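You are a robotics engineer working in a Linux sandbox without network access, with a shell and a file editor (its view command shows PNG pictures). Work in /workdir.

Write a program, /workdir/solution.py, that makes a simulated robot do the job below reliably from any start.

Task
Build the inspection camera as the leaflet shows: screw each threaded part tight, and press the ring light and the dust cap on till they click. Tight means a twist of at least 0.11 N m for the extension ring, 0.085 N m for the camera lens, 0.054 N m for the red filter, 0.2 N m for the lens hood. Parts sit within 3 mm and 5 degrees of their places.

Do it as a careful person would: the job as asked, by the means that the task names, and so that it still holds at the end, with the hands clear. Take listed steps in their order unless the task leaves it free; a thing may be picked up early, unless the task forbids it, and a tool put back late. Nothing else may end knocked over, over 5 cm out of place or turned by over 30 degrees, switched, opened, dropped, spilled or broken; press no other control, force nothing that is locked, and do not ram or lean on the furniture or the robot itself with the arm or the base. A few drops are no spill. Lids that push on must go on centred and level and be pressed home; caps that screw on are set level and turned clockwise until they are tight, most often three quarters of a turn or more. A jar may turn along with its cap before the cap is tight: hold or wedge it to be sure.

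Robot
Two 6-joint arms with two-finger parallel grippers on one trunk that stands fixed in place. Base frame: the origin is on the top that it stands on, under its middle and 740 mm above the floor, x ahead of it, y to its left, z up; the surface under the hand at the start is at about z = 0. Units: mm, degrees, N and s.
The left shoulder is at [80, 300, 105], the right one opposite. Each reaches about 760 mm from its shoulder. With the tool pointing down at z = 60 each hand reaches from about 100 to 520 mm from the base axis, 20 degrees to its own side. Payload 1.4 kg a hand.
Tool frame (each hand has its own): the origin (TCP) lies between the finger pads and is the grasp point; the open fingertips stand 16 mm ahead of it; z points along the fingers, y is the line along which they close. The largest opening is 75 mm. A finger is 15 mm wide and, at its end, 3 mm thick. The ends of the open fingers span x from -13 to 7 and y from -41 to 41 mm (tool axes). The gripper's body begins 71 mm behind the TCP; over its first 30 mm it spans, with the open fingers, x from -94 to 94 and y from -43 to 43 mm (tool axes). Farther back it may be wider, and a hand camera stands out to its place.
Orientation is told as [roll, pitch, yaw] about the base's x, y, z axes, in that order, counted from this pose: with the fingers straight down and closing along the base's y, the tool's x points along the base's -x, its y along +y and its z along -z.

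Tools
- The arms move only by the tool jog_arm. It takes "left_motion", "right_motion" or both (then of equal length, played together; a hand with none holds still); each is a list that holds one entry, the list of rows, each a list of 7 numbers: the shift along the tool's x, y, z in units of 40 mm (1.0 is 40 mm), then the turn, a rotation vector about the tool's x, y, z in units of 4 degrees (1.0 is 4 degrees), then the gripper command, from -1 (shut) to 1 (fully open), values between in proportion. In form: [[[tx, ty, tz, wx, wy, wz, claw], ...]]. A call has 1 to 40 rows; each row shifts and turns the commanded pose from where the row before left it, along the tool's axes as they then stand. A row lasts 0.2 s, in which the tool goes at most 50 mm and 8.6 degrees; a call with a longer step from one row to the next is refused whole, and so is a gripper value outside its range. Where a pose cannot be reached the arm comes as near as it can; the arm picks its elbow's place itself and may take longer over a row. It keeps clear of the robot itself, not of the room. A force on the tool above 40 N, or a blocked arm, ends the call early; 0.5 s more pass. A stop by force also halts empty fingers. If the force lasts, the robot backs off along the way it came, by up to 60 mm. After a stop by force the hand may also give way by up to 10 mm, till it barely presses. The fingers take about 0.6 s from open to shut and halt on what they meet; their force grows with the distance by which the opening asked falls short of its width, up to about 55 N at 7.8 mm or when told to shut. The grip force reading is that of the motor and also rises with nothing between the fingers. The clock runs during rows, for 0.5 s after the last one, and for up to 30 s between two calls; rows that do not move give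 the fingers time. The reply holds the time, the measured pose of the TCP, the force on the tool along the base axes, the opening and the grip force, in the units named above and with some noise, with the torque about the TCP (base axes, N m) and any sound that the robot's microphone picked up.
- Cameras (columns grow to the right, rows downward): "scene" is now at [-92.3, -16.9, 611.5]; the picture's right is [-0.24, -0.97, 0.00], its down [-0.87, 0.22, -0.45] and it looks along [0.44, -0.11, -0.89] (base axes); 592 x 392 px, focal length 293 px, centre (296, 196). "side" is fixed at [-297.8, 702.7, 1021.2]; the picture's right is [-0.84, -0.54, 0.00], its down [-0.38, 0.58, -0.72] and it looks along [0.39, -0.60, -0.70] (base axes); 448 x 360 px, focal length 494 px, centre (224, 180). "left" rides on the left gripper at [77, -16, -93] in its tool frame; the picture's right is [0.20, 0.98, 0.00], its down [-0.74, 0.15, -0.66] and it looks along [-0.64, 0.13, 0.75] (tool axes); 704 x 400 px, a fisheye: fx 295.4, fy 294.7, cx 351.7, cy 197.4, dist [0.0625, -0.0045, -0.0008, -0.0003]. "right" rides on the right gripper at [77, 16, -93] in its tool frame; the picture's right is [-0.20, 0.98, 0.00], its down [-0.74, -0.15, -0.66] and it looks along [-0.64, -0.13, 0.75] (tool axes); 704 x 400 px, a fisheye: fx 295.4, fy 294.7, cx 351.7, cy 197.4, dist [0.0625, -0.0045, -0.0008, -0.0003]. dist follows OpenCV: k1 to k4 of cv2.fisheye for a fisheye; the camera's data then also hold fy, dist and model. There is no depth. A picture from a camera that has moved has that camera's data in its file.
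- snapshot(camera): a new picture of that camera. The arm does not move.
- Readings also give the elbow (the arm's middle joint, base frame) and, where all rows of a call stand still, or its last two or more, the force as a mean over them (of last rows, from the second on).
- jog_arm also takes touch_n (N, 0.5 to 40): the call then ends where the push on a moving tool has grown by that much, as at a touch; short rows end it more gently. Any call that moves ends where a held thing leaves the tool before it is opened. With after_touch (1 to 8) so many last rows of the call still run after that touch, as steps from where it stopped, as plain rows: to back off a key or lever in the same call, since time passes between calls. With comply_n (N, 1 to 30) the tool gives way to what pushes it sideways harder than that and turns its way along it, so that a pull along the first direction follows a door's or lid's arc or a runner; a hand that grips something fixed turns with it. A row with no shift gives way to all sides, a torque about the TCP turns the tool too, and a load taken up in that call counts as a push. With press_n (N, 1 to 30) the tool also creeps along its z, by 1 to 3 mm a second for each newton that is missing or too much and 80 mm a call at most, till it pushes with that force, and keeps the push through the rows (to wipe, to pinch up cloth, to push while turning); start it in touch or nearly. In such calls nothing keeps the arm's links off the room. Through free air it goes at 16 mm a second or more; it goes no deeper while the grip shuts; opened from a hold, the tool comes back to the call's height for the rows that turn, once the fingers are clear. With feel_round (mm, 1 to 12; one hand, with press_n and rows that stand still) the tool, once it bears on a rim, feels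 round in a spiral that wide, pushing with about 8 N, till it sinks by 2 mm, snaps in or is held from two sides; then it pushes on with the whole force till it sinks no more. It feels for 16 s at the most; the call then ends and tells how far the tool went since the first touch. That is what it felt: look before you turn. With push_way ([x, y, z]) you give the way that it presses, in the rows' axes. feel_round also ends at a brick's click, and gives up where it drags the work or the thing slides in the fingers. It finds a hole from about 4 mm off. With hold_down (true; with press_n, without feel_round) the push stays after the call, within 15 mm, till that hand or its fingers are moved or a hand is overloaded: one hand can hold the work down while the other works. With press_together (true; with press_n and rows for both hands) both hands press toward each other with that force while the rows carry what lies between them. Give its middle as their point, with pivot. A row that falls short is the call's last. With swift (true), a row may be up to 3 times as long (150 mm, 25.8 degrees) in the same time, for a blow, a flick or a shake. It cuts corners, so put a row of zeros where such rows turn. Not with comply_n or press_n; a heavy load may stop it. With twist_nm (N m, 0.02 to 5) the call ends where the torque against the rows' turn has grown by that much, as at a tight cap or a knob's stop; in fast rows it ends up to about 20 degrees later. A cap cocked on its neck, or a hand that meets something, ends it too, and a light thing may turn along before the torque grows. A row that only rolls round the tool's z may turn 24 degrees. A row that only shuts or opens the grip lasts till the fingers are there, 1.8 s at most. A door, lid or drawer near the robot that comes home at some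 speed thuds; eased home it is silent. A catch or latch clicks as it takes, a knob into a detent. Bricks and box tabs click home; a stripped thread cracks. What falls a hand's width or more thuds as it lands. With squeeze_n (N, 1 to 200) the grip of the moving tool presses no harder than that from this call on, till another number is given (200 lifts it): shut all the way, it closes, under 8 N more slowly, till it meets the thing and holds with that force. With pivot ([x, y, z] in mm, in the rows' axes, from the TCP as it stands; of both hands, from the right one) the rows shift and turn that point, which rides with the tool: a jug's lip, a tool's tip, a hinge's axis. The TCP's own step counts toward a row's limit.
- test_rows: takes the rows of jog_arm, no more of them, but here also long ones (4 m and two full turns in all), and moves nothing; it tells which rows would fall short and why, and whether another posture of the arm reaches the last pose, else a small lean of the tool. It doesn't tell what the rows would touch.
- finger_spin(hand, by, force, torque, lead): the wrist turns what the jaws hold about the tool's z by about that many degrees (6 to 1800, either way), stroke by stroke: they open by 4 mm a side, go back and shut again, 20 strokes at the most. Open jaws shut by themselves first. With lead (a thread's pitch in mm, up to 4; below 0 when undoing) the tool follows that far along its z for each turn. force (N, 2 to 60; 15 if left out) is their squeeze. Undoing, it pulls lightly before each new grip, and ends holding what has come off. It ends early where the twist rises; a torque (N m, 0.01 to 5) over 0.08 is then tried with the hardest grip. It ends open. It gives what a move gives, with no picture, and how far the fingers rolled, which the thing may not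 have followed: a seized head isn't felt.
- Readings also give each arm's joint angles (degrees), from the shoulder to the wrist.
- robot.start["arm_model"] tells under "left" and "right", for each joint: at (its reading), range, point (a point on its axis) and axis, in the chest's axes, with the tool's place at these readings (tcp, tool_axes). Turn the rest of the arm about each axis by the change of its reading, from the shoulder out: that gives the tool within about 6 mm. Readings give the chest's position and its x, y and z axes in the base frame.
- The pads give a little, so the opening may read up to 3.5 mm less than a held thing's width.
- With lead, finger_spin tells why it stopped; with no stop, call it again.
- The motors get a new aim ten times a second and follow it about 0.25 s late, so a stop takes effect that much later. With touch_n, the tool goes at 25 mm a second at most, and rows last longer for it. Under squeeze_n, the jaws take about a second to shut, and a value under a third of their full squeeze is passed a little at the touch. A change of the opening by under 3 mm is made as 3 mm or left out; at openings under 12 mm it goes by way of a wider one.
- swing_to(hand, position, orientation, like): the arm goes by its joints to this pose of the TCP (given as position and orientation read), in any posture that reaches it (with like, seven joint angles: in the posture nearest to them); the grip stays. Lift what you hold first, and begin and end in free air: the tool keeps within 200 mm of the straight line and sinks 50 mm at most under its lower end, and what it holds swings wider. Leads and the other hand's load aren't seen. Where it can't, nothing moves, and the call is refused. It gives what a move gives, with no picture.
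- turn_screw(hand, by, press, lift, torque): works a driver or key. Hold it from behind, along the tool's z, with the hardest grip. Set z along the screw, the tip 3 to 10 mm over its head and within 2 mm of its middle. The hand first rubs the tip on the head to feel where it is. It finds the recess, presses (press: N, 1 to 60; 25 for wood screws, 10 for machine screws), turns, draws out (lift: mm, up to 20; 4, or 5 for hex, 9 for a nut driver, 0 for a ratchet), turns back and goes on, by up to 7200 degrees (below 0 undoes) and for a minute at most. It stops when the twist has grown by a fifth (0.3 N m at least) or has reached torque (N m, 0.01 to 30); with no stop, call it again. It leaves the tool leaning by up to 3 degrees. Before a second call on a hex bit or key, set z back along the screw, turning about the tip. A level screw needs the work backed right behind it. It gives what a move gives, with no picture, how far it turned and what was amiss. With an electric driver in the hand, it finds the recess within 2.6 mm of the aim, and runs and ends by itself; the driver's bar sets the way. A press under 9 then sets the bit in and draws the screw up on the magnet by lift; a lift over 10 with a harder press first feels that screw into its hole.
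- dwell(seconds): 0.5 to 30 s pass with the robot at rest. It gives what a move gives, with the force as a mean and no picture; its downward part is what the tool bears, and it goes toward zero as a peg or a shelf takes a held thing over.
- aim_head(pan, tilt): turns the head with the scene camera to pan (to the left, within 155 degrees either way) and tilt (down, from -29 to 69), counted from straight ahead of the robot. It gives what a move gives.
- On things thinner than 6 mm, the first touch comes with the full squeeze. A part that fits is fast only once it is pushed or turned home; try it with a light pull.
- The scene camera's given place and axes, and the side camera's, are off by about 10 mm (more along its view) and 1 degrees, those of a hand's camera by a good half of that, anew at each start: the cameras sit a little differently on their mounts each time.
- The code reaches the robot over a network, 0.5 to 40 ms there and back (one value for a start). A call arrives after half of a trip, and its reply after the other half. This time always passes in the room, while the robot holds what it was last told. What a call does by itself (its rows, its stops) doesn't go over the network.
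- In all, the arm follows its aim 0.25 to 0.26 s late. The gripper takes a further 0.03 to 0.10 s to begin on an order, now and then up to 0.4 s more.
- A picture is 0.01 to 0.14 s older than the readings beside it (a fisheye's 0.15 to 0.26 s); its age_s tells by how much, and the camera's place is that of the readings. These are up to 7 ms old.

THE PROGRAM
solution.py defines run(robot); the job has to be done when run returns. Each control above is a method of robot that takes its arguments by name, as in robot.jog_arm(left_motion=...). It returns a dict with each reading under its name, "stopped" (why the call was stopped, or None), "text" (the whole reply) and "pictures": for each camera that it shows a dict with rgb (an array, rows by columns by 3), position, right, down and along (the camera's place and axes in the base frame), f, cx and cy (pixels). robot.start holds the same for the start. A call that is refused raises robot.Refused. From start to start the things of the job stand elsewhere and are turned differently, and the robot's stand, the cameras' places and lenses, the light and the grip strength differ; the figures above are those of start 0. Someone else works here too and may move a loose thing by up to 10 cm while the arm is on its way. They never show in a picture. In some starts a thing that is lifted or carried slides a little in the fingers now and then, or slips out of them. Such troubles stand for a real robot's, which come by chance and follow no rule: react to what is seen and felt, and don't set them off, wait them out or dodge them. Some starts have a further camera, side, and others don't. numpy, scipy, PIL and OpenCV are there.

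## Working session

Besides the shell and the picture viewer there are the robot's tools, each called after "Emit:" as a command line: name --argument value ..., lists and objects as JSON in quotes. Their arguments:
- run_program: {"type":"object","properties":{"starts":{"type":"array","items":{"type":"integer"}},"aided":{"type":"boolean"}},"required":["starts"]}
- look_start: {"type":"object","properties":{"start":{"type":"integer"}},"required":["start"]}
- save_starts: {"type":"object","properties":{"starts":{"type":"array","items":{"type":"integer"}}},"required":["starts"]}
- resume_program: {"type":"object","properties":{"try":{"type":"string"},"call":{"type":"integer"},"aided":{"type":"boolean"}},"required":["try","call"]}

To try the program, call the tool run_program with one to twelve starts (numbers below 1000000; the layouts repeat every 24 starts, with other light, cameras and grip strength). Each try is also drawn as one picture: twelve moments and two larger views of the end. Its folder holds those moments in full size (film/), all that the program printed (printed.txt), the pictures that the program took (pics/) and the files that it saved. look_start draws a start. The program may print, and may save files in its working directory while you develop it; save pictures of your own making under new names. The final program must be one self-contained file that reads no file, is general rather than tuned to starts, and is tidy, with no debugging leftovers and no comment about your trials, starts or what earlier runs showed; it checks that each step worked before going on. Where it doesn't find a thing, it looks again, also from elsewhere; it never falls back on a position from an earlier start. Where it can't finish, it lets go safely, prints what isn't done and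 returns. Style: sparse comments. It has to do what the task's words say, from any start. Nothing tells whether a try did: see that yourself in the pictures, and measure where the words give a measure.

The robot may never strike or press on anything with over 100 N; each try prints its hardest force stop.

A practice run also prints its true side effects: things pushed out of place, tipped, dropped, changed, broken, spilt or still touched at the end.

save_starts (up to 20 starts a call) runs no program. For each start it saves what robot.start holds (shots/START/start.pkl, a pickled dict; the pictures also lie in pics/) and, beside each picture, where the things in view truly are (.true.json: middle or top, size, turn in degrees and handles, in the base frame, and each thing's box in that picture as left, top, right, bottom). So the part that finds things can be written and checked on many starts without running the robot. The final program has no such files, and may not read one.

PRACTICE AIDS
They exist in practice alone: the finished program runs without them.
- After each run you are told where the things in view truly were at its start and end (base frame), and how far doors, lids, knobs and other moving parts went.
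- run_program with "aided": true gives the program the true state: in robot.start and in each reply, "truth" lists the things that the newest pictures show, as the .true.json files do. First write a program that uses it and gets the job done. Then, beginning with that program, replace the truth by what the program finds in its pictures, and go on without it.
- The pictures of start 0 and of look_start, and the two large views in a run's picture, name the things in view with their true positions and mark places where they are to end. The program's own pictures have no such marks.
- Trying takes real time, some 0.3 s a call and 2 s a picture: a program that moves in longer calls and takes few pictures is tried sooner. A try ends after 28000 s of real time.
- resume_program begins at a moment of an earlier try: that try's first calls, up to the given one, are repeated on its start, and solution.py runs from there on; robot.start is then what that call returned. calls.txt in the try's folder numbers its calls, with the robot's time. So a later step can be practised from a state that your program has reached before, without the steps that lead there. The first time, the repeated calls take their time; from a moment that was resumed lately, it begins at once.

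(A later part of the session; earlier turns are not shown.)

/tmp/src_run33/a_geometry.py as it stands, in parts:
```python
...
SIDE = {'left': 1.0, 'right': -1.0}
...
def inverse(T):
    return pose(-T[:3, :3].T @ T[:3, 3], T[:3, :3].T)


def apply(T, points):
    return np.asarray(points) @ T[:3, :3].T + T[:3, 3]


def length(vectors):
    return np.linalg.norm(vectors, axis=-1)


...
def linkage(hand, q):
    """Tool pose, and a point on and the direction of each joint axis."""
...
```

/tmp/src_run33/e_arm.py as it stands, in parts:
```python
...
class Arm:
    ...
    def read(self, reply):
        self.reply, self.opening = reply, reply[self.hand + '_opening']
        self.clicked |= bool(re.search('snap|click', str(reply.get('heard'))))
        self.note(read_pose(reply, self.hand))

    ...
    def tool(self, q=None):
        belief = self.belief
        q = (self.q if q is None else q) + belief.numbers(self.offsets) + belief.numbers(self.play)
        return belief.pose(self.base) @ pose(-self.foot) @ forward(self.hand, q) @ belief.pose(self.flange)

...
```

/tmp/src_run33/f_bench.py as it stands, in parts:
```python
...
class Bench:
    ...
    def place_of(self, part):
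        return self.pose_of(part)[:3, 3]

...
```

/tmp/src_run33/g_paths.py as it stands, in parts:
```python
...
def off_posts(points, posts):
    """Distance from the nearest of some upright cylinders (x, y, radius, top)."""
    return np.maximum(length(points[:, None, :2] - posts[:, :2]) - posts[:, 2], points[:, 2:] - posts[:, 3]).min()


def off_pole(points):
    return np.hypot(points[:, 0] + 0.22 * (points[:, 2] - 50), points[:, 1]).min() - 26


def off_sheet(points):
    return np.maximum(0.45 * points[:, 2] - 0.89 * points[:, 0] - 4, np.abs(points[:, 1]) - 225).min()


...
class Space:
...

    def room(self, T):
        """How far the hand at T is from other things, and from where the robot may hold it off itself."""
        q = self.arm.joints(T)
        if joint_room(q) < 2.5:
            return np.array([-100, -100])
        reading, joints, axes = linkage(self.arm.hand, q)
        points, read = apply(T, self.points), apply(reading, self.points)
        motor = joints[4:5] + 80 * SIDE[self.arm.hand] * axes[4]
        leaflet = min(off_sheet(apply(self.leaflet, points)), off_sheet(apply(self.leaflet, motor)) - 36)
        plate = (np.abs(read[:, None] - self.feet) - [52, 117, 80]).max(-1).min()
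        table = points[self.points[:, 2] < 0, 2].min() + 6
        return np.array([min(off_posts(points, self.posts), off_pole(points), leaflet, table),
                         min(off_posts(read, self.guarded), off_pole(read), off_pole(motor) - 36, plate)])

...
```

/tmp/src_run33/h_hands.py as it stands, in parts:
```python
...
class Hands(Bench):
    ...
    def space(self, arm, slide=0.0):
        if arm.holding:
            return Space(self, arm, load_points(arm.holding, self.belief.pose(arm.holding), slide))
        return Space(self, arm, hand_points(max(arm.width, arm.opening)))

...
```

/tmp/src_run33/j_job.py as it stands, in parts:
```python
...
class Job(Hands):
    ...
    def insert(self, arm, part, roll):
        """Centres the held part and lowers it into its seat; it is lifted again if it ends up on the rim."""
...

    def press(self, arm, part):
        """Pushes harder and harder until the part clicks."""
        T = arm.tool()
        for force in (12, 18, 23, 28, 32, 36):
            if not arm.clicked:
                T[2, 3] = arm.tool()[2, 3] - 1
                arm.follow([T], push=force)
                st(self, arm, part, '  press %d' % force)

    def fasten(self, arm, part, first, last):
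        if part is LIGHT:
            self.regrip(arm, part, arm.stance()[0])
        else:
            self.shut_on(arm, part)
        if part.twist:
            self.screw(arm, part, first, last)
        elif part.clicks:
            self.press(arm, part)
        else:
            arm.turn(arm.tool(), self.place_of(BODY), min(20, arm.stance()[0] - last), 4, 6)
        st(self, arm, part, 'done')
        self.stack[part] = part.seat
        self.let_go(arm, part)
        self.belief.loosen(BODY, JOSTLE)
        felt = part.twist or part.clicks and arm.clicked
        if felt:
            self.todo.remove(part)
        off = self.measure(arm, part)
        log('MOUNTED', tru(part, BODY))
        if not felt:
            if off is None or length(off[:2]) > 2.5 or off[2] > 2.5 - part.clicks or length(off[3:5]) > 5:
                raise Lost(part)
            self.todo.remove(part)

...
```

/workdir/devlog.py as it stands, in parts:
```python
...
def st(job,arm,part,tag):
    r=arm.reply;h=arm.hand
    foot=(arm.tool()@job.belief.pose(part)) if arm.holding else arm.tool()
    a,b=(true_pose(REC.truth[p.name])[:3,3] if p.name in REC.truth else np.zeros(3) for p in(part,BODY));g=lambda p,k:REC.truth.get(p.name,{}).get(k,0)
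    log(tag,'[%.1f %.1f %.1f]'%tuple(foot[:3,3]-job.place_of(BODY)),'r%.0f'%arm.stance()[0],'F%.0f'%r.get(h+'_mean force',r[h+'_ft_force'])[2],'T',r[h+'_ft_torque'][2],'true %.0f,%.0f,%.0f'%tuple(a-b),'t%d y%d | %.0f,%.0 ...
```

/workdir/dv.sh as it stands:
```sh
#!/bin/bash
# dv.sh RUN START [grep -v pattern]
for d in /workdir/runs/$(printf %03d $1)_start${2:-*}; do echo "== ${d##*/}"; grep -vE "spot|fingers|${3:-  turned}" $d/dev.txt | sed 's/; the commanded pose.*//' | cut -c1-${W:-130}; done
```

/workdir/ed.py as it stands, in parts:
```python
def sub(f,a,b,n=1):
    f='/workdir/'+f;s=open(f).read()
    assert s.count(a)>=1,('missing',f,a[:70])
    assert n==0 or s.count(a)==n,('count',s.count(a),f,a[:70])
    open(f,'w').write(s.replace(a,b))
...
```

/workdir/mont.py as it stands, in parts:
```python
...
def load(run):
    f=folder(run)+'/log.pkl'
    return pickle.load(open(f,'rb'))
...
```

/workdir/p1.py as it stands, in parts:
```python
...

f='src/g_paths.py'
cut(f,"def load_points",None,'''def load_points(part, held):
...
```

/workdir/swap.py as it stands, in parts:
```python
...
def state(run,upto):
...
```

```bash
cd /workdir && cat src/b_vision.py; cat devlog.py e9.py
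```

```text
# ---------------------------------------------------------------- pictures

CHANNELS = {'yellow': (0.5, 0.5, -1), 'red': (1, -0.5, -0.5), 'blue': (0, -1.4, 1.4),
            'pale': (1, 0, 0), 'dark': (0, -0.6, -0.4), 'grey': (1.6, -0.8, -0.4), 'metal': (0.4, -0.1, -0.05)}


class Picture:
    def __init__(self, data):
        self.rgb = np.asarray(data['rgb'], np.float32)
        self.focal = np.array([data['f'], data.get('fy', data['f'])])
        self.centre = np.array([data['cx'], data['cy']])
        self.dist = data.get('dist') if data.get('model') == 'fisheye' else None
        axes = np.column_stack([data['right'], data['down'], data['along']])
        self.given = pose(data['position'], Rotation.from_matrix(axes).as_matrix())
        self.usable = np.zeros(self.rgb.shape[:2], np.uint8)
        self.usable[4:-4, 4:-4] = 1
        if self.dist is not None:
            rows, columns = np.indices(self.usable.shape)
            self.usable[np.hypot(columns - self.centre[0], rows - self.centre[1]) > 1.12 * data['f']] = 0
        self.channels = {}

    def project(self, points):
        """Pixels of points given in the camera's frame."""
        xy, z = points[..., :2], points[..., 2:]
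        if self.dist is None:
            return xy / np.maximum(z, 1.0) * self.focal + self.centre
        r = np.maximum(length(xy), 1e-9)[..., None]
        angle = np.arctan2(r, z)
        angle = angle * np.polyval([*self.dist[::-1], 1], angle * angle)
        return xy / r * angle * self.focal + self.centre

    def channel(self, name):
        if name not in self.channels:
            self.channels[name] = cv2.GaussianBlur(self.rgb @ np.float32(CHANNELS[name]), (0, 0), 0.8)
        return self.channels[name]

    def sample(self, names, pixels):
        """Values at pixels[i, j], taken from the channel names[i]."""
        values = np.zeros(pixels.shape[:2], np.float32)
        for name in set(names):
            values[names == name] = cv2.remap(self.channel(name), pixels[names == name].astype(np.float32),
                                              None, cv2.INTER_CUBIC, borderMode=cv2.BORDER_REPLICATE)
        return values

    def shows(self, pixels):
        height, width = self.usable.shape
        index = np.rint(pixels).astype(int)
        return self.usable[index[..., 1].clip(0, height - 1), index[..., 0].clip(0, width - 1)] > 0


class Outline:
    """Points on a thing's edges, each with its tangent and the side on which its channel falls."""

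    def __init__(self, pieces):
        self.points = np.vstack([p[0] for p in pieces])
        self.tangents, self.falls = (np.vstack([np.broadcast_to(p[k], p[0].shape) for p in pieces])
                                     for k in (1, 2))
        self.channels, self.owners = (np.concatenate([np.full(len(p[0]), p[k]) for p in pieces]) for k in (3, -1))
        self.warps = block_diag(*(np.vander(np.linspace(-0.7, 0.7, len(p[0])), 3) for p in pieces))

    def keep(self, chosen):
        for name, values in vars(self).items():
            setattr(self, name, values[chosen])

    def drawn(self, picture, T):
        """Pixels and their normals, which point to the falling side."""
        pixels, ahead, aside = (picture.project(apply(T, self.points + 0.1 * step))
                                for step in (0, self.tangents, self.falls))
        normals = unit((ahead - pixels)[:, ::-1] * [1, -1])
        return pixels, normals * np.sign(((aside - pixels) * normals).sum(1))[:, None]


def line(start, end, falls, channel, spacing=1.2):
    start, end = np.array(start, float), np.array(end, float)
    count = max(1, int(length(end - start) / spacing))
    return start + np.outer((np.arange(count) + 0.5) / count, end - start), unit(end - start), falls, channel


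def circle(eye, radius, z, arc, outward, channel):
    """The 'near' or 'far' arc of a circle about z as seen from eye, or 'all' of it."""
    graze = np.arccos(min(1.0, radius / max(length(eye[:2]), 1e-6)))
    start, end = {'near': (-graze, graze), 'far': (graze, 2 * np.pi - graze), 'all': (0, 2 * np.pi)}[arc]
    count = max(1, int((end - start) * radius / 1.2))
    angles = np.radians(heading(eye)) + start + (end - start) * (np.arange(count) + 0.5) / count
    radial = np.column_stack([np.cos(angles), np.sin(angles), np.zeros(count)])
    return radial * radius + z * UP, np.cross(UP, radial), radial * outward, channel


def flanks(eye, radius, bottom, top, channel):
    graze = np.degrees(np.arccos(min(1.0, radius / max(length(eye[:2]), 1e-6))))
    radials = [rz(heading(eye) + side * graze)[:, 0] for side in (-1, 1)]
    return [line(r * radius + bottom * UP, r * radius + top * UP, r, channel) for r in radials]


def box(eye, half, top, corner, channel):
    """Silhouette of a square block with rounded edges."""
    half, pieces = np.array([half, half, top / 2]), []
    for a, b in combinations([*np.eye(3), *-np.eye(3)], 2):
        if a @ b == 0 and sum((eye - half * UP) @ face > half @ abs(face) for face in (a, b)) == 1:
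            along = np.cross(a, b)
            radius = corner if along[2] else corner / 2
            middle = half * UP + (a + b) * (half - radius)
            across = unit(np.cross(along, eye - middle))
            across = across * np.sign(across @ (a + b))
            middle = middle + across * radius
            pieces.append(line(middle - along * (half - 4), middle + along * (half - 4), across, channel))
    return pieces


def shifted(T, pieces):
    return [(apply(T, points), tangents @ T[:3, :3].T, falls @ T[:3, :3].T, channel)
            for points, tangents, falls, channel in pieces]


def behind_tube(points, eye, tube, margin):
    """Which points an upright tube (inner, outer, bottom, top) hides from eye, all in the tube's frame."""
    inner, outer, bottom, top = np.add(tube, margin * np.array([-1, 1, -1, 1]))
    ray = eye - points
    enters, leaves = np.sort([np.clip((z - points[:, 2]) / ray[:, 2], 0, 1) for z in (bottom, top)], axis=0)
    nearest = -(points[:, :2] * ray[:, :2]).sum(1) / np.maximum((ray[:, :2] ** 2).sum(1), 1e-9)
    radii = [length(points[:, :2] + along[:, None] * ray[:, :2])
             for along in (enters, leaves, np.clip(nearest, enters, leaves))]
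    return (leaves > enters) & (np.min(radii, axis=0) < outer) & (np.max(radii, axis=0) > inner)


def find_edges(picture, outline, T, span):
    """Nearest strong edge across each outline point: its pixel, normal and strength."""
    pixels, normals = outline.drawn(picture, T)
    steps = np.arange(-span - 1, span + 1.01, 0.5)
    profile = picture.sample(outline.channels, pixels[:, None] + steps[:, None] * normals[:, None])
    fall = profile[:, :-2] - profile[:, 2:]
    before, here, after = fall[:, :-2], fall[:, 1:-1], fall[:, 2:]
    peaks = here * ((here >= before) & (here > after))
    best = np.arange(len(pixels)), np.argmax(peaks * np.exp(-0.5 * (steps[2:-2] / span) ** 2), 1)
    bend = np.maximum(2 * here[best] - before[best] - after[best], 1e-6)
    shift = steps[2:-2][best[1]] + np.clip(0.25 * (after[best] - before[best]) / bend, -0.25, 0.25)
    return pixels + shift[:, None] * normals, normals, np.maximum(peaks[best], 0)


class Fit:
    """Pose of a thing in a camera's frame, from its edges. model(T) gives its outline at T."""

    def __init__(self, picture, model, guess, covariance, spans=(6, 6, 5, 4, 3, 2, 2)):
        self.pose, self.unbiased, self.support, self.count = guess, guess, 0.0, 0
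        self.information = np.zeros((6, 6))
        prior, moved = np.linalg.inv(covariance), np.zeros(6)
        for span in spans:
            outline = model(self.pose)
            outline.keep(picture.shows(picture.project(apply(self.pose, outline.points))))
            self.count = len(outline.points)
            if self.count < 15:
                self.support = 0.0
                return
            edges, normals, strength = find_edges(picture, outline, self.pose, span)

            def misses(T):
                return ((edges - picture.project(apply(T, outline.points))) * normals).sum(1)

            miss = misses(self.pose)
            slopes = np.column_stack([(miss - misses(self.pose @ nudge(d * 0.01))) / 0.01 for d in np.eye(6)])
            # Whole edges can be off together, by blur and by errors in the part's sizes.
            shared = np.hstack([outline.warps * np.hypot(0.25, 0.15 * picture.focal[0] / length(self.pose[:3, 3])),
                                0.3 * normals])
            step = np.zeros(6)
            for _ in range(4):
                weight = np.clip(strength / 8, 0, 1) ** 2 / (1 + ((miss - slopes @ step) / (0.5 * span)) ** 2) ** 2
                weight = weight[:, None] / 0.7 ** 2
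                absorbed = np.linalg.solve(np.eye(shared.shape[1]) + shared.T @ (weight * shared), shared.T @ (weight * slopes))
                gain = (weight * (slopes - shared @ absorbed)).T
                self.information = gain @ slopes
                step = np.linalg.solve(self.information + prior, gain @ miss - prior @ moved)
            self.pose, moved = self.pose @ nudge(step), moved + step
            self.support = np.mean((np.abs(misses(self.pose)) < 1.2) & (strength > 2.5))
        self.unbiased = self.pose @ nudge(np.linalg.solve(self.information + prior / 10, prior @ moved))


def search(picture, model, guess, covariance, yaws=(0,)):
    """Best match among the likeliest poses for each shift of a thing in the picture."""
    def middle(six):
        return picture.project(apply(guess @ nudge(six), centre))

    centre = model(guess).points.mean(0)
    slopes = np.column_stack([middle(d / 2) - middle(-d / 2) for d in np.eye(6)])
    precision = np.linalg.inv(slopes @ covariance @ slopes.T)
    shifts = np.mgrid[-90:91:2, -90:91:2].reshape(2, -1).T
    shifts = shifts[((shifts @ precision) * shifts).sum(1) < 3.5 ** 2]
    likeliest, matches = covariance @ slopes.T @ precision, []
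    for yaw in yaws:
        turned = pose(axes=rz(yaw))
        outline = model(guess @ turned)
        outline.keep(slice(None, None, max(1, len(outline.points) // 60)))
        pixels, normals = (a[:, None] for a in outline.drawn(picture, guess @ turned))
        pixels = pixels + sum(shift[:, None] * (outline.drawn(picture, guess @ nudge(six) @ turned)[0][:, None] - pixels)
                              for shift, six in zip(shifts.T, likeliest.T))
        inner, outer = (picture.sample(outline.channels, pixels + k * normals) for k in (-2, 2))
        scores = (np.tanh((inner - outer) / 20) * picture.shows(pixels)).mean(0)
        matches.append((scores.max(), guess @ nudge(likeliest @ shifts[scores.argmax()]) @ turned))
    return max(matches, key=lambda match: match[0])[1]


# ---- development only
import pickle
np.set_printoptions(precision=2,suppress=True,linewidth=220)
STD=('stopped','text','time','chest position','chest axes','head pan, tilt','truth','pictures','arm_model','taken')
REC=None
def fmt(x):
    if isinstance(x,(float,np.floating)): return '%.2f'%x
    if isinstance(x,np.ndarray): return '['+' '.join('%.2f'%v for v in x.ravel())+']'
    return str(x)
LINES=[]
def log(*a): LINES.append(' '.join(['c%d'%len(REC.log) if REC else '']+[fmt(x) for x in a]))
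def log_fit(picture,part,model,fit,taken,belief):
    if REC is None: return
    uv=picture.project(apply(fit.pose,model(fit.pose).points))
    e=[e for e in REC.log if e['call']=='snapshot'][-1]
    e.setdefault('fits',[]).append(dict(name=part.name,uv=uv[picture.shows(uv)].astype(np.float32),support=fit.support,count=fit.count,taken=taken,surprise=getattr(belief,'surprise',0),pose=fit.pose))
class Rec:
    def __init__(s,robot):
        s._r=robot;s.start=robot.start;s.Refused=robot.Refused;s.log=[];s.tag='';s.truth={t['name']:t for t in robot.start.get('truth') or []}
    def __getattr__(s,n):
        f=getattr(s._r,n)
        def g(**k):
            try: r=f(**k)
            except s.Refused as e:
                s.log.append(dict(call=n,args=k,tag=s.tag,r={}));log('REFUSED',n,e);raise
            q=dict(r);q['pictures']={c:{**{k:v for k,v in p.items() if k!='rgb'},'png':cv2.imencode('.png',np.asarray(p['rgb'],np.uint8))[1]} for c,p in r.get('pictures',{}).items()}
            s.log.append(dict(call=n,args=k,tag=s.tag,r=q))
            for t in r.get('truth') or []: s.truth[t['name']]=t
            extra={k:v for k,v in r.items() if k not in STD and not k.startswith(('left_','right_')) and 'allow a turn' not in k}
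            if (extra or r.get('stopped')) and n!='test_rows': log('  !',n,(r.get('stopped') or '')[:110],{k:v for k,v in extra.items() if not k.startswith('stopped')} or '')
            return r
        return g
    def save(s): open('dev.txt','w').write('\n'.join(LINES)+'\n');pickle.dump(dict(start=s.start,log=s.log),open('log.pkl','wb'))
def true_pose(t):
    c=np.array(t['centre'],float);R=rz(t['yaw'])
    if t['name']=='camera body': c=c-4.5*R[:,1]
    return pose([c[0],c[1],t['foot_top_z'][0]],R)
def tru(*parts):
    return ' | '.join('%s %s y%d t%d'%(p.name.split()[-1],'%.0f,%.0f,%.0f'%tuple(true_pose(t)[:3,3]),t['yaw'],t['tilt']) for p in parts for t in [REC.truth.get(p.name)] if t)
def run(robot):
    global REC
    REC=Rec(robot)
    try: main(REC)
    except Exception:
        import traceback;log('CRASH',traceback.format_exc());print('CRASH')
    finally: REC.save()
def st(job,arm,part,tag):
    r=arm.reply;h=arm.hand
    foot=(arm.tool()@job.belief.pose(part)) if arm.holding else arm.tool()
    a,b=(true_pose(REC.truth[p.name])[:3,3] if p.name in REC.truth else np.zeros(3) for p in(part,BODY));g=lambda p,k:REC.truth.get(p.name,{}).get(k,0)
    log(tag,'[%.1f %.1f %.1f]'%tuple(foot[:3,3]-job.place_of(BODY)),'r%.0f'%arm.stance()[0],'F%.0f'%r.get(h+'_mean force',r[h+'_ft_force'])[2],'T',r[h+'_ft_torque'][2],'true %.0f,%.0f,%.0f'%tuple(a-b),'t%d y%d | %.0f,%.0f y%d'%(g(part,'tilt'),wrap(g(part,'yaw')-g(BODY,'yaw')),b[0],b[1],g(BODY,'yaw')))
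def main(robot):
    job=Job(robot);job.build()
    robot.snapshot(camera='scene');log('END',tru(*PARTS))
```

```bash
cd /workdir && ls runs/033_start82 | head -20; cat runs/033_start82/printed.txt; sed -n 435,452p runs/033_start82/calls.txt | cut -c1-200; W=170 ./dv.sh 33 82 '  turned|tested' | awk '{n=substr($1,2)+0; if (n>415 && n<475) print}'
```

```text
calls.txt
dev.txt
film
film.png
log.pkl
pics
printed.txt
solution.py
The camera is built.
435 827.7 s jog_arm
436 829.4 s jog_arm
437 831.2 s jog_arm
438 831.2 s snapshot
439 831.5 s test_rows
440 837.8 s jog_arm
441 838.6 s swing_to
442 838.6 s snapshot
443 840.2 s jog_arm
444 842.1 s jog_arm
445 843.5 s jog_arm
446 844.4 s jog_arm
447 845.5 s jog_arm
448 847.5 s jog_arm
449 847.5 s snapshot
450 850.2 s jog_arm
451 850.9 s swing_to
452 851.0 s snapshot
c419   press 12 [-1.2 -0.5 73.3] r78 F12 T -0.01 true -1,1,45 t2 y11 | 199,-47 y-85
c420   ! jog_arm  {'heard': 'snap'}
c420   press 18 [-1.3 -0.7 70.0] r78 F20 T -0.04 true -1,1,42 t1 y12 | 199,-47 y-85
c420 done [-1.3 -0.7 70.0] r78 F20 T -0.04 true -1,1,42 t1 y12 | 199,-47 y-85
c424 measured ring light 0.99 [-0.14 -0.37 0.04 -0.43 -0.96 0.00]
c424 MOUNTED light 198,-47,42 y-73 t1 | body 199,-47,0 y-85 t0
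c436 picked diffuser ring right -12.00 40.00 47.20
c443   ! jog_arm  {'the right forearm leant on something, up to 7 N': ''}
c449 carried diffuser ring right [220.00 -202.00 0.00]
c458 picked diffuser ring right 108.00 0.00 47.20
```

```bash
cd /workdir && cat > /tmp/q.py <<'E'
import sys;sys.path.insert(0,'/workdir')
from mont import *
d=load('33.82')
for c in range(436,450):
    e=d['log'][c-1];r=e['r']
    print(c,e['call'],{k:np.round(v,1).tolist() for k,v in r.items() if k in('right_position','right_orientation','right_joint angles','right_elbow','right_ft_force')}, [k for k in r if 'leant' in k])
print(d['log'][442]['r']['text'][:1200])
for t in d['log'][441]['r'].get('truth',[]): print(t['name'],t['centre'])
for t in d['start']['truth']: print(t['name'],t.get('centre'),t.get('size'))
E
python3 /tmp/q.py; grep -l "leant" runs/*/dev.txt
```

```text
436 jog_arm {'right_position': [133.4, -228.1, 5.9], 'right_orientation': [2.8, 34.2, 33.7], 'right_ft_force': [0.5, 0.9, -0.3], 'right_joint angles': [36.4, 16.3, 0.0, 132.5, 65.2, 85.6, 2.3], 'right_elbow': [136.1, -244.1, 358.1]} []
437 jog_arm {'right_position': [136.0, -226.0, 29.0], 'right_orientation': [2.8, 33.4, 33.9], 'right_ft_force': [0.5, 0.1, -2.3], 'right_joint angles': [36.6, 12.3, 0.0, 130.1, 70.8, 85.7, 2.3], 'right_elbow': [121.2, -253.9, 363.1]} []
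438 snapshot {} []
439 test_rows {} []
440 jog_arm {'right_position': [210.4, -179.9, 40.8], 'right_orientation': [-3.6, 38.0, 139.3], 'right_ft_force': [0.9, -0.4, 1.3], 'right_joint angles': [78.8, 1.7, 0.0, 139.7, 56.2, 124.5, -56.2], 'right_elbow': [65.0, -273.2, 369.1]} []
441 swing_to {'right_position': [210.7, -179.8, 40.6], 'right_orientation': [-3.7, 37.9, 139.3], 'right_ft_force': [0.7, 0.1, -0.8], 'right_joint angles': [78.7, 1.6, 0.0, 139.8, 56.0, 124.5, -56.4], 'right_elbow': [65.0, -273.2, 369.1]} []
442 snapshot {} []
443 jog_arm {'right_position': [209.0, -178.6, 21.4], 'right_orientation': [-3.9, 37.9, 139.5], 'right_ft_force': [0.4, 0.5, 0.9], 'right_joint angles': [79.4, 4.9, 0.0, 141.8, 50.6, 124.4, -56.0], 'right_elbow': [68.0, -257.8, 367.9]} ['the right forearm leant on something, up to 7 N']
444 jog_arm {'right_position': [210.0, -179.3, 16.0], 'right_orientation': [-3.8, 38.0, 139.3], 'right_ft_force': [-2.8, 3.1, 5.0], 'right_joint angles': [79.1, 6.1, 0.0, 142.3, 49.1, 124.4, -56.1], 'right_elbow': [69.0, -253.0, 368.1]} []
445 jog_arm {'right_position': [210.2, -176.0, 15.3], 'right_orientation': [-4.7, 37.4, 139.1], 'right_ft_force': [2.2, 0.1, 7.5], 'right_joint angles': [79.2, 5.9, 0.0, 142.4, 48.1, 124.4, -56.4], 'right_elbow': [69.0, -254.0, 367.9]} []
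446 jog_arm {'right_position': [210.1, -178.1, 16.3], 'right_orientation': [-4.1, 38.0, 139.4], 'right_ft_force': [0.5, 0.1, 0.5], 'right_joint angles': [79.2, 6.0, 0.0, 142.2, 48.9, 124.6, -56.2], 'right_elbow': [68.9, -252.8, 368.0]} []
447 jog_arm {'right_position': [210.8, -176.0, 17.0], 'right_orientation': [-4.7, 37.9, 139.0], 'right_ft_force': [0.1, -0.6, 1.2], 'right_joint angles': [79.2, 6.0, 0.0, 142.0, 48.7, 124.8, -56.1], 'right_elbow': [68.9, -252.8, 368.0]} []
448 jog_arm {'right_position': [211.9, -173.9, 46.3], 'right_orientation': [-5.4, 37.7, 138.5], 'right_ft_force': [0.5, 0.2, -1.0], 'right_joint angles': [79.1, 0.9, 0.0, 138.6, 56.6, 124.9, -56.2], 'right_elbow': [65.0, -275.9, 369.0]} []
449 snapshot {} []
time: 840.2
left_position: [236.9, 424.9, 142.0]
left_orientation: [0.9, 0.5, 38.4]
left_ft_force: [0.2, 0.8, 1.2]
left_mean force: [0.01, -0.05, 0.34]
left_ft_torque: [-0.01, 0.03, 0.04]
left_opening: 53.6
left_gripper_force: 0.0
left_joint angles: [-35.2, -2.0, 0.0, 102.8, 79.7, 90.9, 3.2]
left_elbow: [69.1, 306.0, 369.0]
right_position: [209.0, -178.6, 21.4]
right_orientation: [-3.9, 37.9, 139.5]
right_ft_force: [0.4, 0.5, 0.9]
right_mean force: [0.42, -0.08, 0.61]
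right_ft_torque: [-0.04, 0.01, 0.05]
right_opening: 47.2
right_gripper_force: 41.3
right_joint angles: [79.4, 4.9, 0.0, 141.8, 50.6, 124.4, -56.0]
right_elbow: [68.0, -257.8, 367.9]
right joints allow a turn about the tool's z of: [190.0, -20.0]
the right forearm leant on something, up to 7 N
chest position: [0.0, -0.1, 105.0]
chest axes: [[1.0, 0.0, 0.0], [0.0, 1.0, 0.0], [0.0, 0.0, 1.0]]
head pan, tilt: [0.0, 61.9]
camera body [203.0, -47.0, 24.0]
diffuser ring [232.0, -210.0, 31.0]
extension ring [198.0, -47.0, 52.0]
camera lens [198.0, -47.0, 75.0]
red filter [198.0, -47.0, 97.0]
ring light [198.0, -47.0, 72.0]
lens hood [160.0, 87.0, 11.0]
dust cap [240.0, 183.0, 10.0]
leaflet [552.0, 168.0, 133.0]
camera body [197.0, -54.0, 24.0] [56.0, 65.0, 48.0]
diffuser ring [138.0, -243.0, 6.0] [49.0, 49.0, 12.0]
extension ring [104.0, -28.0, 8.0] [31.0, 31.0, 16.0]
camera lens [408.0, -2.0, 19.0] [32.0, 32.0, 38.0]
red filter [240.0, 44.0, 6.0] [32.0, 32.0, 12.0]
ring light [430.0, -123.0, 29.0] [54.0, 54.0, 58.0]
lens hood [160.0, 87.0, 11.0] [58.0, 58.0, 21.0]
dust cap [240.0, 183.0, 10.0] [52.0, 52.0, 20.0]
leaflet [552.0, 168.0, 133.0] [420.0, 193.0, 265.0]
runs/024_start24/dev.txt
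runs/033_start82/dev.txt
```

```bash
cd /workdir && grep -n -B3 -A3 leant runs/024_start24/dev.txt | cut -c1-200; cat > /tmp/q.py <<'E'
import sys;sys.path.insert(0,'/workdir')
from mont import *
exec(open('/workdir/src/a_geometry.py').read())
d=load('24.24')
for c,e in enumerate(d['log'],1):
    r=e['r']
    if any('leant' in k for k in r):
        h='right' if any('right' in k and 'leant' in k for k in r) else 'left'
        print(c,[k for k in r if 'leant' in k],r[h+'_joint angles'],r[h+'_position'], d['log'][c-2]['r'].get(h+'_joint angles'))
q=np.array([79.4,4.9,141.8,50.6,124.4,-56])
T,P,A=linkage('right',q)
print(P.round())
def seg(p,a,b):
    t=np.clip((p-a)@(b-a)/((b-a)@(b-a)),0,1);return length(p-a-t*(b-a))
for n,p in dict(cam=[77,16,-93],rp=[94,0,-90],rm=[-94,0,-90],back=[-44,0,-180]).items():
    w=apply(T,p);print(n,w.round(),seg(w,P[2],P[3]))
print(P[4]+80*SIDE['right']*A[4], A[3])
E
python3 /tmp/q.py; ls runs/033_start82/film
```

```text
48-c165 VIEW camera lens right
49-c167 VIEW camera lens right
50-c167 judged camera lens 90 0.91 [2.09 1.46 7.59] lens 334,-63,-6 y-129 t90
51:c172   ! jog_arm  {'the right forearm leant on something, up to 7 N': ''}
52:c174   ! jog_arm  {'the right forearm leant on something, up to 7 N': ''}
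53:c175   ! jog_arm  {'the right forearm leant on something, up to 7 N': ''}
54:c176   ! jog_arm  {'the right forearm leant on something, up to 7 N': ''}
55:c177   ! jog_arm  {'the right forearm leant on something, up to 9 N': ''}
56:c178   ! jog_arm  {'the right forearm leant on something, up to 12 N': ''}
57:c179   ! jog_arm  {'the right forearm leant on something, up to 5 N': ''}
58:c180   ! jog_arm  {'the right forearm leant on something, up to 5 N': ''}
59:c181   ! jog_arm  {'the right forearm leant on something, up to 6 N': ''}
60-c181 unsettled [-1.04 -0.69 -6.11]
61:c182   ! jog_arm  {'the right forearm leant on something, up to 4 N': ''}
62-c182 picked camera lens right -81.23 40.00 30.80
63-c192 carried camera lens right [236.00 -90.00 0.00]
64-c194 VIEW camera lens right
172 ['the right forearm leant on something, up to 7 N'] [20.7, 41.3, 0.0, 84.5, 73.5, 54.3, 54.3] [334.4, -61.3, 39.4] None
174 ['the right forearm leant on something, up to 7 N'] [20.8, 41.3, 0.0, 84.7, 73.1, 54.2, 53.9] [334.7, -60.5, 38.7] None
175 ['the right forearm leant on something, up to 7 N'] [20.7, 41.3, 0.0, 84.7, 73.1, 54.2, 53.9] [335.4, -61.3, 38.2] [20.8, 41.3, 0.0, 84.7, 73.1, 54.2, 53.9]
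176 ['the right forearm leant on something, up to 7 N'] [20.8, 41.4, 0.0, 84.7, 73.1, 54.2, 53.9] [334.9, -60.7, 38.3] [20.7, 41.3, 0.0, 84.7, 73.1, 54.2, 53.9]
177 ['the right forearm leant on something, up to 9 N'] [20.8, 41.4, 0.0, 84.8, 72.9, 54.2, 53.9] [335.1, -60.7, 37.8] [20.8, 41.4, 0.0, 84.7, 73.1, 54.2, 53.9]
178 ['the right forearm leant on something, up to 12 N'] [21.0, 42.3, 0.0, 84.5, 73.4, 54.2, 53.9] [332.7, -60.3, 34.1] [20.8, 41.4, 0.0, 84.8, 72.9, 54.2, 53.9]
179 ['the right forearm leant on something, up to 5 N'] [20.8, 42.3, 0.0, 84.6, 73.3, 54.2, 53.9] [333.4, -61.3, 33.5] [21.0, 42.3, 0.0, 84.5, 73.4, 54.2, 53.9]
180 ['the right forearm leant on something, up to 5 N'] [20.9, 42.3, 0.0, 84.6, 73.3, 54.2, 53.9] [333.2, -61.0, 33.3] [20.8, 42.3, 0.0, 84.6, 73.3, 54.2, 53.9]
181 ['the right forearm leant on something, up to 6 N'] [20.9, 42.4, 0.0, 84.6, 73.3, 54.2, 53.9] [333.2, -60.9, 33.3] [20.9, 42.3, 0.0, 84.6, 73.3, 54.2, 53.9]
182 ['the right forearm leant on something, up to 4 N'] [20.8, 42.4, 0.0, 84.6, 73.3, 54.3, 53.9] [333.5, -61.3, 33.2] [20.9, 42.4, 0.0, 84.6, 73.3, 54.2, 53.9]
[[  60. -300.  105.]
 [  64. -280.  105.]
 [  68. -258.  368.]
 [ 102.  -77.  196.]
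 [  98.  -98.  126.]
 [  98.  -98.  126.]]
cam [ 198. -198.  141.] 160.25205893155686
rp [ 219. -196.  150.] 169.1977501881737
rm [107. -99.  35.] 163.0374353602473
back [ 91. -94. 136.] 63.171907291856634
[111.79779815 -23.22091337 101.76143465] [-0.98293535  0.18395135  0.        ]
00_0s.png
01_37s.png
02_94s.png
03_146s.png
04_204s.png
05_322s.png
06_456s.png
07_699s.png
08_792s.png
09_930s.png
10_1147s.png
11_1211s.png
```

```bash
cd /workdir && cat swap.py; cat cl.py; cat ed.py
```

```text
# replay a run with its own code up to a call, then hand the state to the current sources
import sys;sys.path.insert(0,'/workdir')
from replay import *
import types,time
def state(run,upto):
    f='/tmp/state_%s_%d.pkl'%(run,upto)
    if not os.path.exists(f):
        g=replay(run,upto);J=g['JOB'];N=lambda p:p.name if hasattr(p,'name') else p
        pickle.dump(dict(slots={N(k):v for k,v in J.belief.slots.items()},refs={N(k):v for k,v in J.belief.references.items()},mean=J.belief.mean,cov=J.belief.covariance,
          arms=[dict(q=a.q,aim=a.aim,width=a.width,opening=a.opening,holding=N(a.holding)) for a in J.arms],stack={N(k):v for k,v in J.stack.items()},placed=[N(p) for p in J.placed],leaflet=J.leaflet,todo=[N(p) for p in J.todo]),open(f,'wb'))
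    s=pickle.load(open(f,'rb'));m=types.ModuleType('sol');sys.modules['sol']=m
    exec(''.join(open(f).read() for f in sorted(glob.glob('/workdir/src/[a-z]_*.py'))+['/workdir/devlog.py']),m.__dict__)
    class R: start=pickle.load(open(folder(run)+'/log.pkl','rb'))['start']
    J=m.Job(R);B={p.name:p for p in m.PARTS};P=lambda k:B.get(k,k)
    J.belief.slots={P(k):v for k,v in s['slots'].items()};J.belief.references={P(k):v for k,v in s['refs'].items()};J.belief.mean=s['mean'];J.belief.covariance=s['cov']
    for a,d in zip(J.arms,s['arms']): vars(a).update(d);a.holding=P(a.holding);a.allows=lambda *a:True
    J.stack={P(k):v for k,v in s['stack'].items()};J.placed=[P(p) for p in s['placed']];J.todo=[P(p) for p in s['todo']];J.leaflet=s['leaflet']
    return m,J
from mont import *
d=load(sys.argv[1]);h=sys.argv[4];names=sys.argv[5:] or ['camera body']
for c in range(int(sys.argv[2]),int(sys.argv[3])+1):
    e=d['log'][c-1];r=e['r'];T={t['name']:t for t in r.get('truth') or []}
    print(c,e['call'][:4],len(e['args'].get(h+'_motion',[[]])[0]) or '',*[x for x in (r.get(h+'_position'),r.get(h+'_joint angles') and [round(a) for a in np.delete(r[h+'_joint angles'],2)],r.get(h+'_opening'),r.get('heard')) if x is not None],*[(T[n]['centre'],T[n]['tilt']) for n in names if n in T and e['call']!='snapshot'],*['%s %.2f'%(f['name'].split()[-1],f['support']) for f in e.get('fits',[])])
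def sub(f,a,b,n=1):
    f='/workdir/'+f;s=open(f).read()
    assert s.count(a)>=1,('missing',f,a[:70])
    assert n==0 or s.count(a)==n,('count',s.count(a),f,a[:70])
    open(f,'w').write(s.replace(a,b))
def cut(f,a,z,b=''):
    f='/workdir/'+f;s=open(f).read();i=s.index(a);j=s.index(z,i+1) if z else len(s)
    open(f,'w').write(s[:i]+b+s[j:])
```

```bash
cd /workdir && export OMP_NUM_THREADS=1 && cat > /tmp/q.py <<'E'
import sys;sys.path.insert(0,'/workdir')
from swap import *
m,J=state('33.82',443)
a=J.arms[1];T=a.tool();q=a.joints(T)
reading,joints,axes=m.linkage('right',q)
motor=joints[4:5]+80*m.SIDE['right']*axes[4]
tm=m.apply(T@m.inverse(reading),motor)
print(T[:3,3],q,motor,tm,J.place_of(m.BODY))
s=J.space(a)
print(s.room(T))
for p in s.posts: print(p, m.off_posts(tm,p[None]))
E
timeout 550 python3 /tmp/q.py
```

```text
[ 212.88 -198.8    26.4 ] [ 79.39   4.94 141.84  50.6  124.42 -56.03] [[111.81 -23.42 101.39]] [[123.09 -34.45  96.07]] [188.04 -42.89   0.07]
[20.01 17.81]
[ 0.  0. 50. 55.] 77.8253095701149
[  0.   0.  36. 105.] 91.8253095701149
[ 60. 300.  90. 450.] 250.3521007113771
[  60. -300.   45.  120.] 227.94014515331213
[188.04 -42.89  39.76  41.  ] 55.07330524070784
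[188.04 -42.89  19.    48.  ] 48.07330524070784
[188.02 -42.86  12.8   48.57] 52.6681146180086
[188.02 -42.86  15.5   60.07] 49.9681146180086
[188.02 -42.85  12.5   61.27] 52.96259310751614
[188.02 -42.85  16.    94.27] 49.46259310751614
[188.   -42.82  13.    94.07] 52.44684852169465
[188.   -42.82  16.   103.07] 49.44684852169465
[188.02 -42.86  27.    94.07] 38.469019875599756
[188.02 -42.86  27.    99.07] 38.469019875599756
[230.58 187.48  21.     5.02] 225.59087556438158
[230.58 187.48  26.     7.02] 220.59087556438158
[230.58 187.48  11.    20.02] 235.59087556438158
[150.32  90.9   29.2   14.  ] 99.07420196833466
[150.32  90.9   29.2   20.4 ] 99.07420196833466
```

```bash
cd /workdir && export OMP_NUM_THREADS=1 && python3 - <<'E'
from ed import *
sub('src/g_paths.py','''        leaflet = min(off_sheet(apply(self.leaflet, points)), off_sheet(apply(self.leaflet, motor)) - 36)
        plate = (np.abs(read[:, None] - self.feet) - [52, 117, 80]).max(-1).min()
        table = points[self.points[:, 2] < 0, 2].min() + 6
        return np.array([min(off_posts(points, self.posts), off_pole(points), leaflet, table),
''','''        things = min(self.off_things(points), self.off_things(apply(T @ inverse(reading), motor)) - 42)
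        plate = (np.abs(read[:, None] - self.feet) - [52, 117, 80]).max(-1).min()
        table = points[self.points[:, 2] < 0, 2].min() + 6
        return np.array([min(things, off_pole(points), table),
''')
sub('src/g_paths.py','''    def room(self, T):''','''    def off_things(self, points):
        return min(off_posts(points, self.posts), off_sheet(apply(self.leaflet, points)))

    def room(self, T):''')
sub('src/j_job.py','''    def press(self, arm, part):''','''    def press(self, arm):''')
sub('src/j_job.py','''                st(self, arm, part, '  press %d' % force)''','''                st(self, arm, self.todo[0], '  press %d' % force)''')
sub('src/j_job.py','self.press(arm, part)','self.press(arm)')
E
python3 /tmp/q.py | head -2; ./mk.sh e9.py
```

```text
[ 212.88 -198.8    26.4 ] [ 79.39   4.94 141.84  50.6  124.42 -56.03] [[111.81 -23.42 101.39]] [[123.09 -34.45  96.07]] [188.04 -42.89   0.07]
[-3.53 17.81]
```

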